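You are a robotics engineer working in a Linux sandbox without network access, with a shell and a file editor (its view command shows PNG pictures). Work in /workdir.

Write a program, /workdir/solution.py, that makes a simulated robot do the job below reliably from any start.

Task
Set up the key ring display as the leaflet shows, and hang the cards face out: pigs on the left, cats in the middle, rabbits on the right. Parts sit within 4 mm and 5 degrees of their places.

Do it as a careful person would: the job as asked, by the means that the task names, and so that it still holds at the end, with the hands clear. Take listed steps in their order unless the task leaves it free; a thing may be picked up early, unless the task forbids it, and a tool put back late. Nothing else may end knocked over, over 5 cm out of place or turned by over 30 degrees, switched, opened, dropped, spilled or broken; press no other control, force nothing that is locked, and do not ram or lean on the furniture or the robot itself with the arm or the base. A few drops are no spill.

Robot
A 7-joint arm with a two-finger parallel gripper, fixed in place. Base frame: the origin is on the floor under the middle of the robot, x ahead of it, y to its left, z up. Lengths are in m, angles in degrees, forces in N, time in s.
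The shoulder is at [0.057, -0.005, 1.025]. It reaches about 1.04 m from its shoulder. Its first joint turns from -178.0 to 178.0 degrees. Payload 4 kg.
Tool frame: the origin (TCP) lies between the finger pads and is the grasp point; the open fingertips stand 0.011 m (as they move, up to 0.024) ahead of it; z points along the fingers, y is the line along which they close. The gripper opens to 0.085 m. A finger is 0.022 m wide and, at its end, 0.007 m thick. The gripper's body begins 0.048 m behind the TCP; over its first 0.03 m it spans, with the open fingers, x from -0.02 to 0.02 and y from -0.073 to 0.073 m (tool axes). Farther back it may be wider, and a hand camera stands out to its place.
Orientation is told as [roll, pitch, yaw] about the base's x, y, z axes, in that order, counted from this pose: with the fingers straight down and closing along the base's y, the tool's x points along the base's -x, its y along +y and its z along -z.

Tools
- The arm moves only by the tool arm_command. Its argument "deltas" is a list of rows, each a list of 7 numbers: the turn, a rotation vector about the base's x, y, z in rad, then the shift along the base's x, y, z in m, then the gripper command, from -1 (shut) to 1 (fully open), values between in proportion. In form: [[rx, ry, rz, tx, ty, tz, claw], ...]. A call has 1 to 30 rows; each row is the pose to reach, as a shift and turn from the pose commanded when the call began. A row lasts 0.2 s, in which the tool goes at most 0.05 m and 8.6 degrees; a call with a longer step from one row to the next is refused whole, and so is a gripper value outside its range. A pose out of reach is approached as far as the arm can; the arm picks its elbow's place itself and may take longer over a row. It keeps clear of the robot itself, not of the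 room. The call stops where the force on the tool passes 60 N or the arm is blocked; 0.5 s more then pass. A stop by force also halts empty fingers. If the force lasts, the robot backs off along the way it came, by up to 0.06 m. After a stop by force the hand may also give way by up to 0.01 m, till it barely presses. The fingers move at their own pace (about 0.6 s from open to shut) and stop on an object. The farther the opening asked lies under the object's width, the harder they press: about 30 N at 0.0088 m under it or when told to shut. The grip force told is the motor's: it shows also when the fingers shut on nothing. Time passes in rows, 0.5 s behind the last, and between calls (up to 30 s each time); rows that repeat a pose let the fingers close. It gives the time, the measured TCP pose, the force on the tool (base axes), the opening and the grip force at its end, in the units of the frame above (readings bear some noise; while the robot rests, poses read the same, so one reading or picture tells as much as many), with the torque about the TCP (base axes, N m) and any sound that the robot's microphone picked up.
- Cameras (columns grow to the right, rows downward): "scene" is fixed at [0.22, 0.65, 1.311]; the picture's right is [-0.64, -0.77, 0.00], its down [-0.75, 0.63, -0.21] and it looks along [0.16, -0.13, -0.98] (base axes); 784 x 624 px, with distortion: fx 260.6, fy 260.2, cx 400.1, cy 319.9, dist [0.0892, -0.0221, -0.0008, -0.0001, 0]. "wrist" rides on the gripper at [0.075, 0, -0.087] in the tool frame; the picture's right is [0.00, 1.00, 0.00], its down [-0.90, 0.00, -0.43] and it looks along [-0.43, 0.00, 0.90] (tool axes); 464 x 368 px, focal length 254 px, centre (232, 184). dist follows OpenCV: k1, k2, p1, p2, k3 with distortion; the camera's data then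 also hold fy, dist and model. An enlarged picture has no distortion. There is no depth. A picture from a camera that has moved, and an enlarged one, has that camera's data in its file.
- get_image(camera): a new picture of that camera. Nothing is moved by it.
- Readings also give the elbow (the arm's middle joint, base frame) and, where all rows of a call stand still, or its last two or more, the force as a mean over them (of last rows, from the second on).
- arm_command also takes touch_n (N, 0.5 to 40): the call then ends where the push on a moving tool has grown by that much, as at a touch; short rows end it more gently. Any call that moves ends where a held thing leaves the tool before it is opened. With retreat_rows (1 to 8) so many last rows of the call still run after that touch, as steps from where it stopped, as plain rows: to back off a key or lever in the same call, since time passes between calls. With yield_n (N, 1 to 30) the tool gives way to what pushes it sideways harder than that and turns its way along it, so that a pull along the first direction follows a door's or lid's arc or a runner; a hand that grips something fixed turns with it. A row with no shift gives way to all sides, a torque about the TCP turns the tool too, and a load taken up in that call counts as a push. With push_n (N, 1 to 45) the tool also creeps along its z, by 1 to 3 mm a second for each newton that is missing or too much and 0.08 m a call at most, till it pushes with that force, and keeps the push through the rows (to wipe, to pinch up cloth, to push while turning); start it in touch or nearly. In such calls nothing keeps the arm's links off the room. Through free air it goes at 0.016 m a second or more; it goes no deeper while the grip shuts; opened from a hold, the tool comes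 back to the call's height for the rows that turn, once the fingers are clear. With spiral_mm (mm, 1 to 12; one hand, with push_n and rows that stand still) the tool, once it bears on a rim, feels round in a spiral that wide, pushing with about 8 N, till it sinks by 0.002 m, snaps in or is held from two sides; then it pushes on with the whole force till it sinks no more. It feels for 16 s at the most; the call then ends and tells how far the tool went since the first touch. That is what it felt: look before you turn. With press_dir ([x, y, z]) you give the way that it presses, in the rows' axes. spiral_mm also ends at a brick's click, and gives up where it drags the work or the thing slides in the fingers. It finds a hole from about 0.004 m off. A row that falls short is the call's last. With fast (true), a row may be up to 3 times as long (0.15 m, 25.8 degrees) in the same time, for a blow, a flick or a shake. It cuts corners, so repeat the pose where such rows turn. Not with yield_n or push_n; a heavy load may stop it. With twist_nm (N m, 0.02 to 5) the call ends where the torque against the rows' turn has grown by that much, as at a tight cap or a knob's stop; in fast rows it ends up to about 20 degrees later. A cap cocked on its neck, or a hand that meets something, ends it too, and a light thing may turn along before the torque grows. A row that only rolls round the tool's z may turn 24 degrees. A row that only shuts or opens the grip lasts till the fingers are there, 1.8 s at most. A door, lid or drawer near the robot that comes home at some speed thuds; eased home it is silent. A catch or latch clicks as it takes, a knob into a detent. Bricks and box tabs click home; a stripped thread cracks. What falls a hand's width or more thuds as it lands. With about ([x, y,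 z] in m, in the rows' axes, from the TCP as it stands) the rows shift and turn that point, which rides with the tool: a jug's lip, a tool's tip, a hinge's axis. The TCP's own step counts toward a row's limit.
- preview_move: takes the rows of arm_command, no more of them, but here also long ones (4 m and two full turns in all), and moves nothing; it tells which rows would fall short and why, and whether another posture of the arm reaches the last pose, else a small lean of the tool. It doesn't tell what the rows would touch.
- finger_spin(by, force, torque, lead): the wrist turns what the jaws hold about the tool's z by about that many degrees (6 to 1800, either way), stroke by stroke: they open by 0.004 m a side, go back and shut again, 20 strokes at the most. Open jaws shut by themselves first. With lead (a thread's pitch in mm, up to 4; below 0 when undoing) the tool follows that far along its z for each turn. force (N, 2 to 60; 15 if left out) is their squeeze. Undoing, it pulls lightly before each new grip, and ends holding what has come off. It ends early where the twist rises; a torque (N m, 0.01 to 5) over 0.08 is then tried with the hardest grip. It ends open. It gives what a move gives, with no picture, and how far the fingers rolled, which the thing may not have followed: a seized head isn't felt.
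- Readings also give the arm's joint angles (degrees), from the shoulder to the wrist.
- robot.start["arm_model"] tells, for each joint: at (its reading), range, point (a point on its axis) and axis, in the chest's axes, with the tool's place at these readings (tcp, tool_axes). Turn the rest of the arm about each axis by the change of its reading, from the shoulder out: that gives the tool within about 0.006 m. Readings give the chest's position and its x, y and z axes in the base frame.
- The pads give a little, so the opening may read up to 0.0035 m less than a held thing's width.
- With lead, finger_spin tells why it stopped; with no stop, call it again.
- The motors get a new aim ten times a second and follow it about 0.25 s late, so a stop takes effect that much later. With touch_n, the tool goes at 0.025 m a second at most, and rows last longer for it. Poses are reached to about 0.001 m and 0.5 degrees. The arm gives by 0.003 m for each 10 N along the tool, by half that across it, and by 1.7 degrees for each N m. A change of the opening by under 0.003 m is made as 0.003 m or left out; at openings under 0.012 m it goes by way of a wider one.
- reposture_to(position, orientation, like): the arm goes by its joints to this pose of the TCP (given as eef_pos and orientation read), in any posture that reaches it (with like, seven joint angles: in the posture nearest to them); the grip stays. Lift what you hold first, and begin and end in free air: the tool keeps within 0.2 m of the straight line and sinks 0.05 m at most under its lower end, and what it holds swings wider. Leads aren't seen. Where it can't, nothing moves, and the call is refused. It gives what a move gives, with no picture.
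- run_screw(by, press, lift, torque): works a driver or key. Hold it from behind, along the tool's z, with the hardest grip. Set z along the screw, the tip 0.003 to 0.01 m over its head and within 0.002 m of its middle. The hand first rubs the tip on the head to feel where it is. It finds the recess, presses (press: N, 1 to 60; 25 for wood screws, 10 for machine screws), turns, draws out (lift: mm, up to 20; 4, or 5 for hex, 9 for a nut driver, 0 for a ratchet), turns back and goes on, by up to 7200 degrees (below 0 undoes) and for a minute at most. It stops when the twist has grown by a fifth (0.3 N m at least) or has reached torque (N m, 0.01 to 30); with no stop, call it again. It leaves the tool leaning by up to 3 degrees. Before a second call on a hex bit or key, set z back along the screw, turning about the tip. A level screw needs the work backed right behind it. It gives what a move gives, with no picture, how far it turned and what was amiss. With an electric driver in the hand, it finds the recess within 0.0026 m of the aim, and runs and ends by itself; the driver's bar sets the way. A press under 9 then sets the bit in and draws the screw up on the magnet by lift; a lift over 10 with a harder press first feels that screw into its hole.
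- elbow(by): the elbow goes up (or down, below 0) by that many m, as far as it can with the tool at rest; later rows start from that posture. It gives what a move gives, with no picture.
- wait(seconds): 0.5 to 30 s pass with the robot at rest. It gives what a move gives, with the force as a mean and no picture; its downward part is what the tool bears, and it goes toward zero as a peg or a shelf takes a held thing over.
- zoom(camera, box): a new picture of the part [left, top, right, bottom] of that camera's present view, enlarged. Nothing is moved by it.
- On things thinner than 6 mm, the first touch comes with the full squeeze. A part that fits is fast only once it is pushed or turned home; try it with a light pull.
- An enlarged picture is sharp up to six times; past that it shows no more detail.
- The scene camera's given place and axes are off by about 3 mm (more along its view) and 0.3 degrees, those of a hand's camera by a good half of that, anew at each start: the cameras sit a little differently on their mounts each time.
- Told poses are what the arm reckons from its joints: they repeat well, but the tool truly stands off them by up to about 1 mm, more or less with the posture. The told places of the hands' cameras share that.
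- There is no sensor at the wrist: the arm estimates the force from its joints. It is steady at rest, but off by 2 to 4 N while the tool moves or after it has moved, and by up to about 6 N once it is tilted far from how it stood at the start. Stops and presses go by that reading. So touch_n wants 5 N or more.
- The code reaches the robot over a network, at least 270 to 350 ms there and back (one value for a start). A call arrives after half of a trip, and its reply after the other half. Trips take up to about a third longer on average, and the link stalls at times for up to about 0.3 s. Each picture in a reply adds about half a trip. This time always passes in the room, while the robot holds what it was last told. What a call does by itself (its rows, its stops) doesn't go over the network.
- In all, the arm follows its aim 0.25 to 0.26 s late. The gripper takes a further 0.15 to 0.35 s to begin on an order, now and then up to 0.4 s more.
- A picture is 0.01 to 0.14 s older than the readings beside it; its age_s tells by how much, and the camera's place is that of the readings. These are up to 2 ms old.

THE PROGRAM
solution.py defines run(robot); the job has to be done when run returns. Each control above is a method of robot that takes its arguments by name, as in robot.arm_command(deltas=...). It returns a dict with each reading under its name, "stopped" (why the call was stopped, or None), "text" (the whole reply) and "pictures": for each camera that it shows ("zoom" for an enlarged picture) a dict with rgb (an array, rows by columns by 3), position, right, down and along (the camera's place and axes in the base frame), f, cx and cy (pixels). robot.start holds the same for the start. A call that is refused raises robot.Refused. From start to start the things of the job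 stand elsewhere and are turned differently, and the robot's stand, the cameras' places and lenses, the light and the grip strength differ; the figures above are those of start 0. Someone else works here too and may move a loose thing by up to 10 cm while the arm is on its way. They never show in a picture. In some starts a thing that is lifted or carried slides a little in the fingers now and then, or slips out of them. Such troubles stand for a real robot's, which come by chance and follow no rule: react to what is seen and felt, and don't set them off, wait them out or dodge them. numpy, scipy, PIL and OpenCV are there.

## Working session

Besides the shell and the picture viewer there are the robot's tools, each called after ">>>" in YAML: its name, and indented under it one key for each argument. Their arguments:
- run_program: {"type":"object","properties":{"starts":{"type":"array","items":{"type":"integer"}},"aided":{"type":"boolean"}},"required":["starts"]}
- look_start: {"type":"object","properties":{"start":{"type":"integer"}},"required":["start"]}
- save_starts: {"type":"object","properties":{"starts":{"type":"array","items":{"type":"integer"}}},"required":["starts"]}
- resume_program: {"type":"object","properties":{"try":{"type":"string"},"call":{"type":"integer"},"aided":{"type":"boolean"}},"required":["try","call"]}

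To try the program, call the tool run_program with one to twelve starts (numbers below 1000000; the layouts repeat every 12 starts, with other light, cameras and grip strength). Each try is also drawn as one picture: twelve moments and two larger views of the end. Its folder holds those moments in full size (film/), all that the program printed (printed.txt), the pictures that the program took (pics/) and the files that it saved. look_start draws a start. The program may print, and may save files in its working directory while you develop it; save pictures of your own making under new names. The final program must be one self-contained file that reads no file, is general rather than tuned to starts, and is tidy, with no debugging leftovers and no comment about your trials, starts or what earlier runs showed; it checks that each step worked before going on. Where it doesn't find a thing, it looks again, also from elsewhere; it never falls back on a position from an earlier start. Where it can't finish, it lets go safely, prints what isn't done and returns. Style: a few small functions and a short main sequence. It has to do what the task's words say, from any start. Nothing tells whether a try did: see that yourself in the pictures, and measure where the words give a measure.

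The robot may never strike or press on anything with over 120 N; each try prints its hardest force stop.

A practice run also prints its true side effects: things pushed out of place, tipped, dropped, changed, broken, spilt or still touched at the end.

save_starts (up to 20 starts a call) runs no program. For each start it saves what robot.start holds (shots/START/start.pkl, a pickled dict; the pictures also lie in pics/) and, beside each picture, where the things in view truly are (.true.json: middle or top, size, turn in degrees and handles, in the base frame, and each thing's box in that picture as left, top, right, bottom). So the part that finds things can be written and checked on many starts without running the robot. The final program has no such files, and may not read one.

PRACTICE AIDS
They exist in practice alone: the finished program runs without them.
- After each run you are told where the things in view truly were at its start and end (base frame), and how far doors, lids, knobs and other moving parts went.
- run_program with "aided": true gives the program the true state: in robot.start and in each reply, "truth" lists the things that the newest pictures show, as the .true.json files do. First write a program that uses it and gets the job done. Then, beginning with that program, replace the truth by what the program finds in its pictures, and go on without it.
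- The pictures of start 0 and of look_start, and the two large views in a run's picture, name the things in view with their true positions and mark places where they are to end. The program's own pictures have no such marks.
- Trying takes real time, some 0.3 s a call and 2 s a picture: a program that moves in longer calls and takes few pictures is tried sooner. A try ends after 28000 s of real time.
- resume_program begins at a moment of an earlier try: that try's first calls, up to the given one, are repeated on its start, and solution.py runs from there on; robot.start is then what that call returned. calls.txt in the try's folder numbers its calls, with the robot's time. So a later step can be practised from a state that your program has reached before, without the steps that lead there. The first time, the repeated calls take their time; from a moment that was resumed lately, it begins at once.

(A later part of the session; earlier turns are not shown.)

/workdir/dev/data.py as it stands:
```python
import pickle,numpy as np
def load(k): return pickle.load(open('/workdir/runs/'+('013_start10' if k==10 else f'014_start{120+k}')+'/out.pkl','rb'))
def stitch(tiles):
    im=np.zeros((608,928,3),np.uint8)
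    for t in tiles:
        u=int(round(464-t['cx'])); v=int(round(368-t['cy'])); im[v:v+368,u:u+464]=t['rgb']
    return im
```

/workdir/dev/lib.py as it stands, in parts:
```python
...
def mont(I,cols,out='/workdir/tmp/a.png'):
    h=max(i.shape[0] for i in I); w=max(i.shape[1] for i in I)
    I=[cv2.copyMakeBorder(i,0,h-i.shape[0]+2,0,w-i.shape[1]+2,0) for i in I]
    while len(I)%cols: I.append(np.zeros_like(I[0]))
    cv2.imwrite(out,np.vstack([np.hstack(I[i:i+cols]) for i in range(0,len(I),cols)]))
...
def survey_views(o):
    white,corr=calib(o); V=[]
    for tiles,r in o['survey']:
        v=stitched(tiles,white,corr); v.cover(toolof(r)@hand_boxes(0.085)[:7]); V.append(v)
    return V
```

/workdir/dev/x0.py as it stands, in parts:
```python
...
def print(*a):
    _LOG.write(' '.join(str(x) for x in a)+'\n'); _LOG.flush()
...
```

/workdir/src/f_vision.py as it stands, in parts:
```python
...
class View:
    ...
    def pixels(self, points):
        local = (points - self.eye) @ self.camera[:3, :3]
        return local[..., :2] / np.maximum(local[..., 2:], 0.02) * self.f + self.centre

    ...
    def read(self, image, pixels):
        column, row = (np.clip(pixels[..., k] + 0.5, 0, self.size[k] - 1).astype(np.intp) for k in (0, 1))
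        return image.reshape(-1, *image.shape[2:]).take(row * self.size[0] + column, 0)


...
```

View /workdir/start0/pics/000_scene.png

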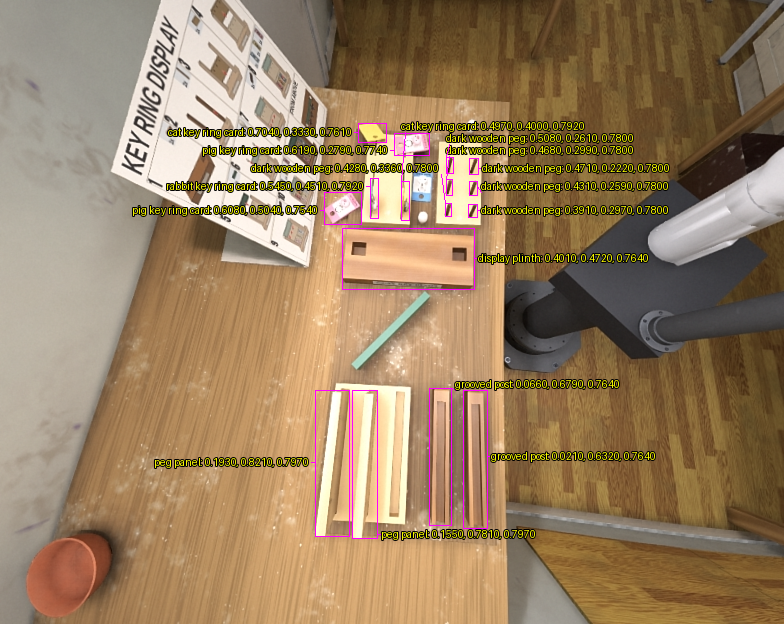

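```bash
cd /workdir && time python tmp/s.py 1 | tail -60
```

```text
== 1 42.2 [('plinth', 0), ('yellow card', 1), ('blue card', 1), ('header', 0), ('finial', 1), ('peg', 4)]
rack [0.58 0.4  0.64] True
    [-0.6   0.17  0.27]
card block [0.73 0.7  0.77] True
    [-1.18  1.33 -1.13]
peg block [0.89 1.   0.73] True
    [-0.89  0.66 -0.62]
leaflet [0.82 0.62 0.12] True
   time 1.6
plinth [0.78 0.49 0.9 ] False
plinth [0.79 0.49 0.9 ] False
   time 3.0
pink card [0.79 0.37 0.29] False
pink card [0.94 1.   0.8 ] True
pink card [0.68 0.17 0.05] False
pink card [0.58 0.67 0.43] True
   time 4.0
yellow card [0.75 0.97 0.58] True
yellow card [0.62 0.11 0.09] False
yellow card [0.63 0.16 0.08] False
   time 3.9
blue card [0.75 0.88 0.12] True
blue card [0.84 0.   0.05] False
blue card [0.56 0.43 0.11] False
blue card [0.53 0.41 0.11] False
   time 3.2
header [0.51 0.89 0.65] False
header [0.5  0.9  0.65] False
   time 1.5
panel [0.35 0.99 0.21] False
panel [0.74 1.   0.28] True
panel [0.69 0.98 0.33] True
   time 0.5
post [0.73 0.72 0.38] True
post [0.82 0.51 0.37] False
post [0.72 0.6  0.36] True
   time 3.7
finial [0.77 0.88 0.61] True
finial [0.43 0.88 0.73] False
finial [0.43 0.97 0.65] False
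   time 8.3
peg [0.79 0.52 0.22] False
peg [0.8  0.42 0.23] False
peg [0.79 0.54 0.22] False
peg [0.78 0.53 0.23] False
peg [0.8  0.5  0.22] False
peg [0.64 0.85 0.82] True
peg [0.56 0.83 0.75] True
peg [0.64 0.99 0.51] True
peg [0.6  0.87 0.54] True
peg [0.49 1.   0.56] False
peg [0.49 1.   0.56] False
peg [0.47 0.83 0.61] False
   time 11.2
real	0m44.515s
user	1m11.683s
sys	0m5.843s
```

View /workdir/tmp/a.png

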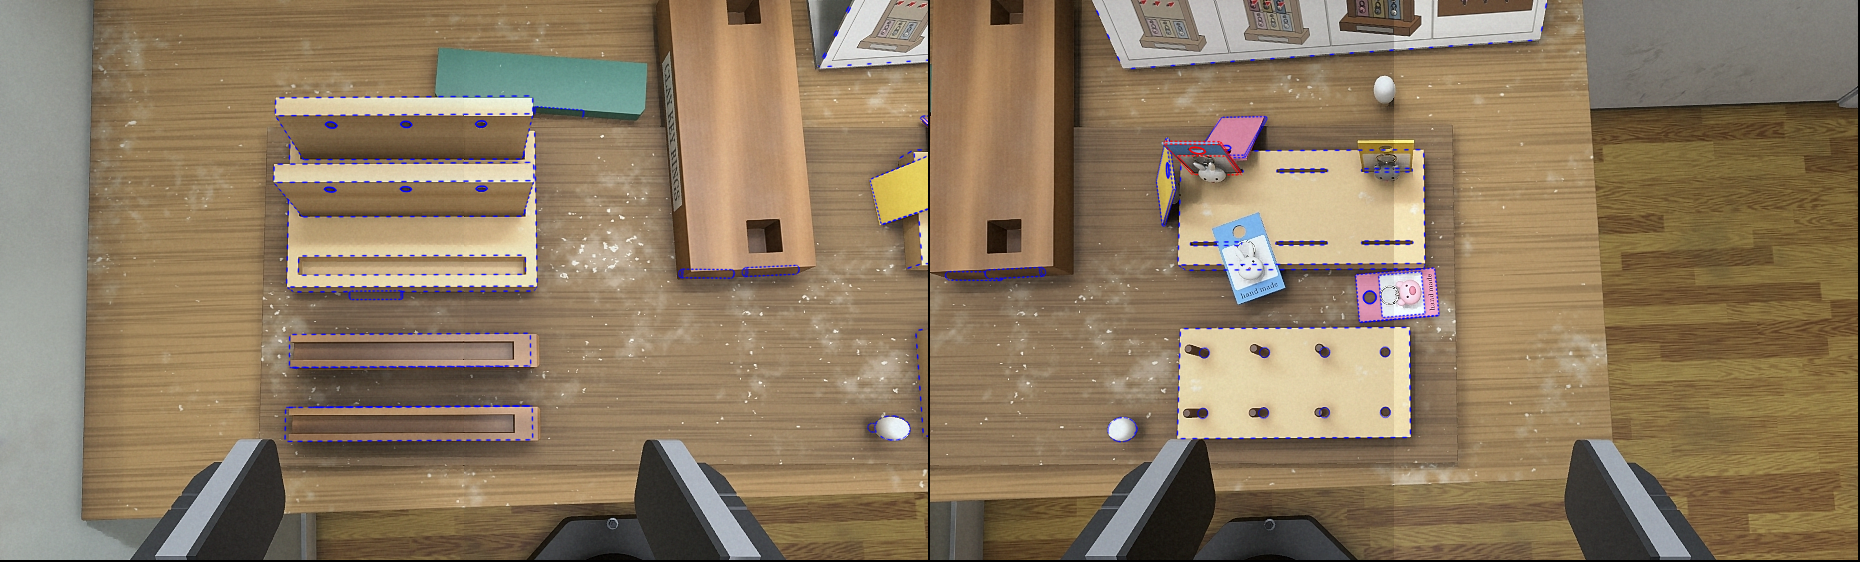

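```bash
cd /workdir && export OMP_NUM_THREADS=1 OPENBLAS_NUM_THREADS=1 && cat > tmp/c.py <<'E'
exec(open('dev/lib.py').read())
pal={'pink':(255,0,255),'yellow':(0,255,255),'blue':(255,100,0),'green':(0,255,0),'white':(255,255,255),'red wood':(0,0,200),'bright wood':(120,170,170),'dark':(90,40,40)}
I=[]
for k in map(int,sys.argv[1:]):
    V=survey_views(load(k))
    for i in (2,0):
        v=V[i]; im=np.zeros((608,928,3),np.uint8)
        for c in ['dark','bright wood','red wood','white','green','blue','yellow','pink']:
            im[v.map(c)[...,0]>0]=pal[c]
        I.append(cv2.resize(im[:500],None,fx=0.55,fy=0.55,interpolation=cv2.INTER_AREA))
mont(I,4)
E
python tmp/c.py 0 1 2 3 4 5 6 7 8 9 10 11; python -c "
import sys; sys.path.insert(0,'dev')
from data import load
for t in load(1)['truth']: print(t)
" | head -20 | cut -c1-220
```

```text
{'name': 'display plinth', 'centre': [0.483, 0.574, 0.764], 'size': [0.28, 0.115, 0.03], 'yaw': -134.0, 'tilt': 0, 'foot_top_z': [0.749, 0.779]}
{'name': 'grooved post', 'centre': [0.074, 0.601, 0.764], 'size': [0.03, 0.03, 0.222], 'yaw': 37.0, 'tilt': 90, 'foot_top_z': [0.749, 0.779]}
{'name': 'grooved post', 'centre': [0.121, 0.646, 0.764], 'size': [0.03, 0.03, 0.222], 'yaw': 37.0, 'tilt': 90, 'foot_top_z': [0.749, 0.779]}
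{'name': 'peg panel', 'centre': [0.257, 0.779, 0.797], 'size': [0.206, 0.015, 0.084], 'yaw': -47.0, 'tilt': 0, 'foot_top_z': [0.755, 0.839]}
{'name': 'dark wooden peg', 'centre': [0.461, 0.281, 0.78], 'size': [0.008, 0.008, 0.05], 'yaw': -47.0, 'tilt': 0, 'foot_top_z': [0.755, 0.805]}
{'name': 'pig key ring card', 'centre': [0.622, 0.402, 0.764], 'size': [0.046, 0.015, 0.076], 'yaw': -47.0, 'tilt': 57, 'foot_top_z': [0.735, 0.793]}
{'name': 'dark wooden peg', 'centre': [0.499, 0.241, 0.78], 'size': [0.008, 0.008, 0.05], 'yaw': -47.0, 'tilt': 0, 'foot_top_z': [0.755, 0.805]}
{'name': 'cat key ring card', 'centre': [0.695, 0.272, 0.792], 'size': [0.046, 0.015, 0.076], 'yaw': -47.0, 'tilt': 6, 'foot_top_z': [0.754, 0.831]}
{'name': 'dark wooden peg', 'centre': [0.537, 0.201, 0.78], 'size': [0.008, 0.008, 0.05], 'yaw': -47.0, 'tilt': 0, 'foot_top_z': [0.755, 0.805]}
{'name': 'rabbit key ring card', 'centre': [0.585, 0.388, 0.792], 'size': [0.046, 0.015, 0.076], 'yaw': -47.0, 'tilt': 6, 'foot_top_z': [0.754, 0.831]}
{'name': 'peg panel', 'centre': [0.217, 0.742, 0.797], 'size': [0.206, 0.015, 0.084], 'yaw': -47.0, 'tilt': 0, 'foot_top_z': [0.755, 0.839]}
{'name': 'dark wooden peg', 'centre': [0.422, 0.244, 0.78], 'size': [0.008, 0.008, 0.05], 'yaw': -47.0, 'tilt': 0, 'foot_top_z': [0.755, 0.805]}
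{'name': 'pig key ring card', 'centre': [0.624, 0.192, 0.756], 'size': [0.046, 0.015, 0.076], 'yaw': 48.0, 'tilt': 90, 'foot_top_z': [0.749, 0.764]}
{'name': 'dark wooden peg', 'centre': [0.46, 0.204, 0.78], 'size': [0.008, 0.008, 0.05], 'yaw': -47.0, 'tilt': 0, 'foot_top_z': [0.755, 0.805]}
{'name': 'cat key ring card', 'centre': [0.554, 0.408, 0.779], 'size': [0.046, 0.015, 0.076], 'yaw': 52.0, 'tilt': 31, 'foot_top_z': [0.742, 0.815]}
{'name': 'dark wooden peg', 'centre': [0.498, 0.164, 0.78], 'size': [0.008, 0.008, 0.05], 'yaw': -47.0, 'tilt': 0, 'foot_top_z': [0.755, 0.805]}
```

View /workdir/tmp/a.png

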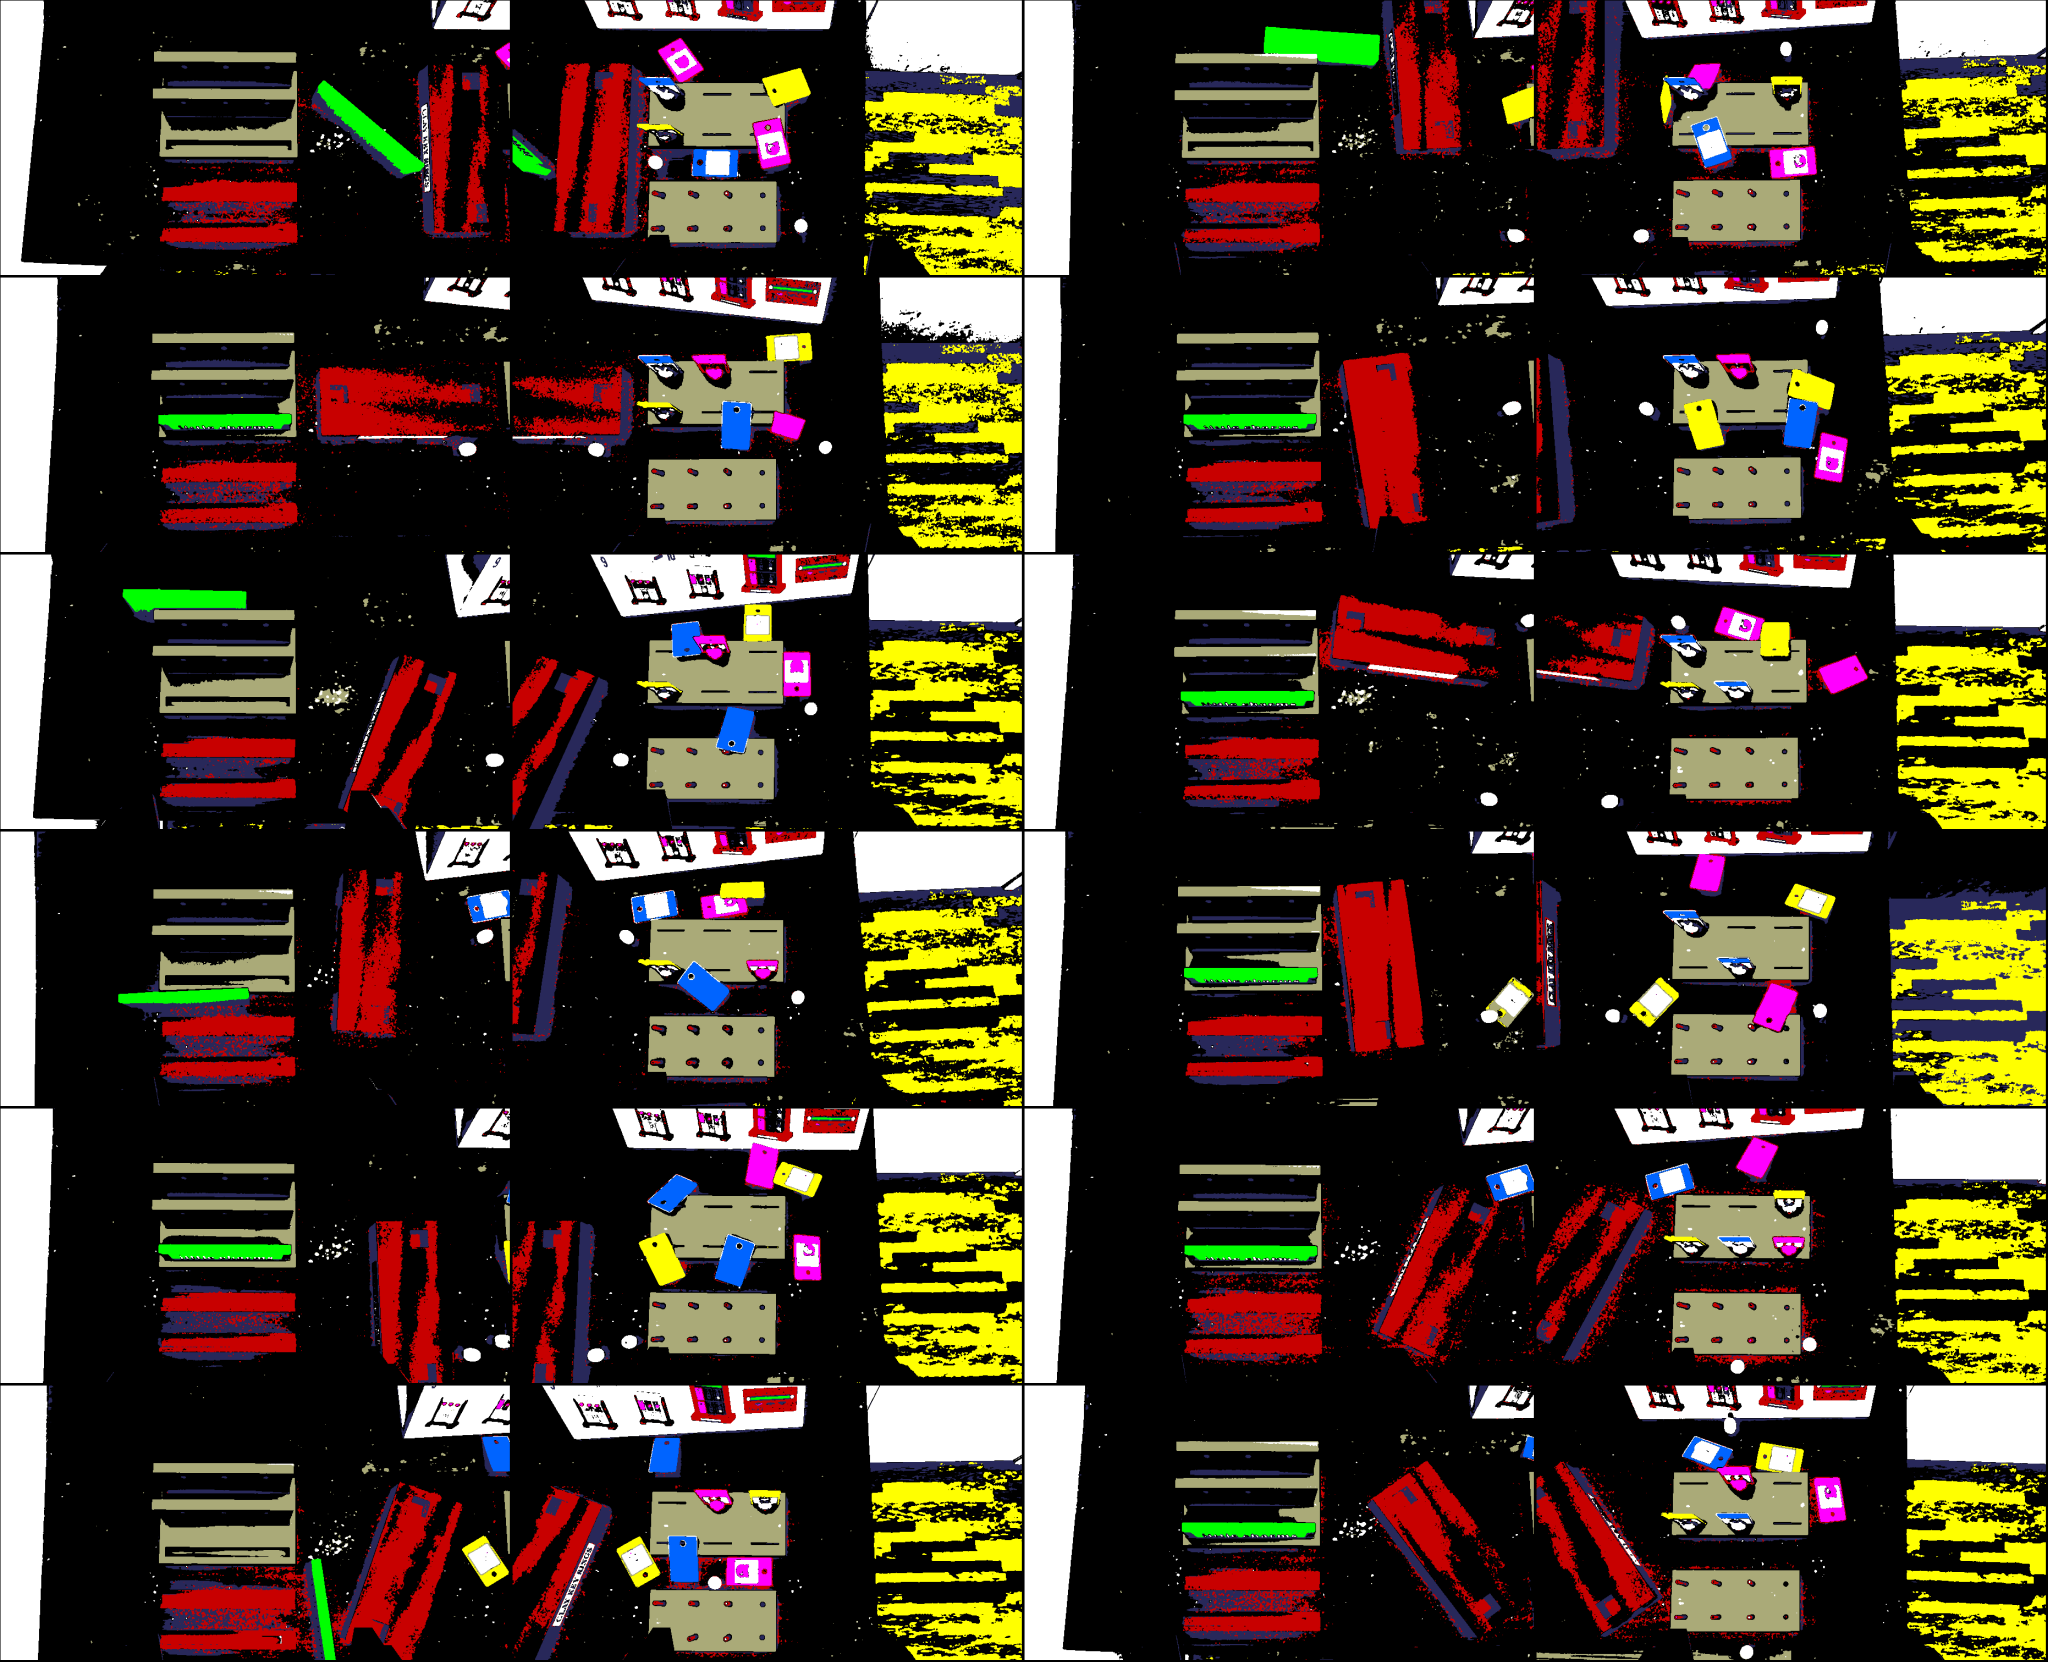

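```bash
cd /workdir && export OMP_NUM_THREADS=1 OPENBLAS_NUM_THREADS=1 && cat > tmp/c.py <<'E'
exec(open('dev/lib.py').read())
for k in (0,3,6,7,9,11):
    o=load(k); V=survey_views(o); out=[]
    P=np.array([t['centre'] for t in o['truth'] if 'wooden peg' in t['name']])
    def st(v,pts):
        px=v.pixels(pts); return ' '.join('%5.2f..%5.2f'%tuple(np.percentile(v.read(f,px),[10,90])) for f in v.features)
    print(k,'top',st(V[0],P+Z*0.025),'| side',st(V[0],np.concatenate([P+Z*h for h in(0,0.005,0.01)])),'| side1',st(V[1],np.concatenate([P+Z*h for h in(0,0.005,0.01,0.015)])))
    v=V[2]; m=(v.map('dark')[...,0]>0); m[:300]=0; m[430:]=0; m[:,:300]=0; m[:,530:]=0
    print('   shadow',' '.join('%5.2f..%5.2f'%tuple(np.percentile(f[m],[10,90])) for f in v.features))
E
python tmp/c.py
```

```text
0 top -31.01..-18.69  0.13.. 0.18 -0.25..-0.14 | side -51.59..-36.43  0.26.. 0.46 -0.91..-0.67 | side1 -48.62..-40.08  0.39.. 0.46 -0.77..-0.58
   shadow -53.38..-45.30  0.23.. 0.34 -0.65..-0.46
3 top -46.72..-36.96  0.19.. 0.24 -0.27..-0.14 | side -55.19..-40.43  0.25.. 0.49 -0.80..-0.53 | side1 -52.05..-45.31  0.41.. 0.49 -0.77..-0.59
   shadow -53.37..-47.89  0.24.. 0.33 -0.68..-0.47
6 top -45.26..-36.44  0.17.. 0.24 -0.35..-0.22 | side -46.88..-26.51  0.16.. 0.48 -0.95..-0.42 | side1 -49.26..-43.23  0.42.. 0.48 -0.81..-0.62
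   shadow -115.86..-46.69  0.22.. 0.33 -0.83..-0.49
7 top -59.68..-44.24  0.18.. 0.24 -0.14.. 0.21 | side -48.49..-19.60  0.12.. 0.48 -0.91..-0.12 | side1 -48.66..-43.64  0.43.. 0.48 -0.78..-0.58
   shadow -53.30..-47.87  0.23.. 0.31 -0.73..-0.47
9 top -33.66..-23.13  0.18.. 0.22 -0.22..-0.11 | side -47.81..-19.76  0.22.. 0.50 -0.76..-0.36 | side1 -48.18..-41.69  0.45.. 0.51 -0.84..-0.66
   shadow -52.73..-44.67  0.23.. 0.32 -0.70..-0.47
11 top -31.93..-14.36  0.16.. 0.19 -0.04.. 0.06 | side -50.29..-38.71  0.32.. 0.50 -0.63..-0.44 | side1 -50.68..-43.47  0.48.. 0.56 -0.84..-0.63
   shadow -53.65..-45.05  0.24.. 0.36 -0.72..-0.48
```

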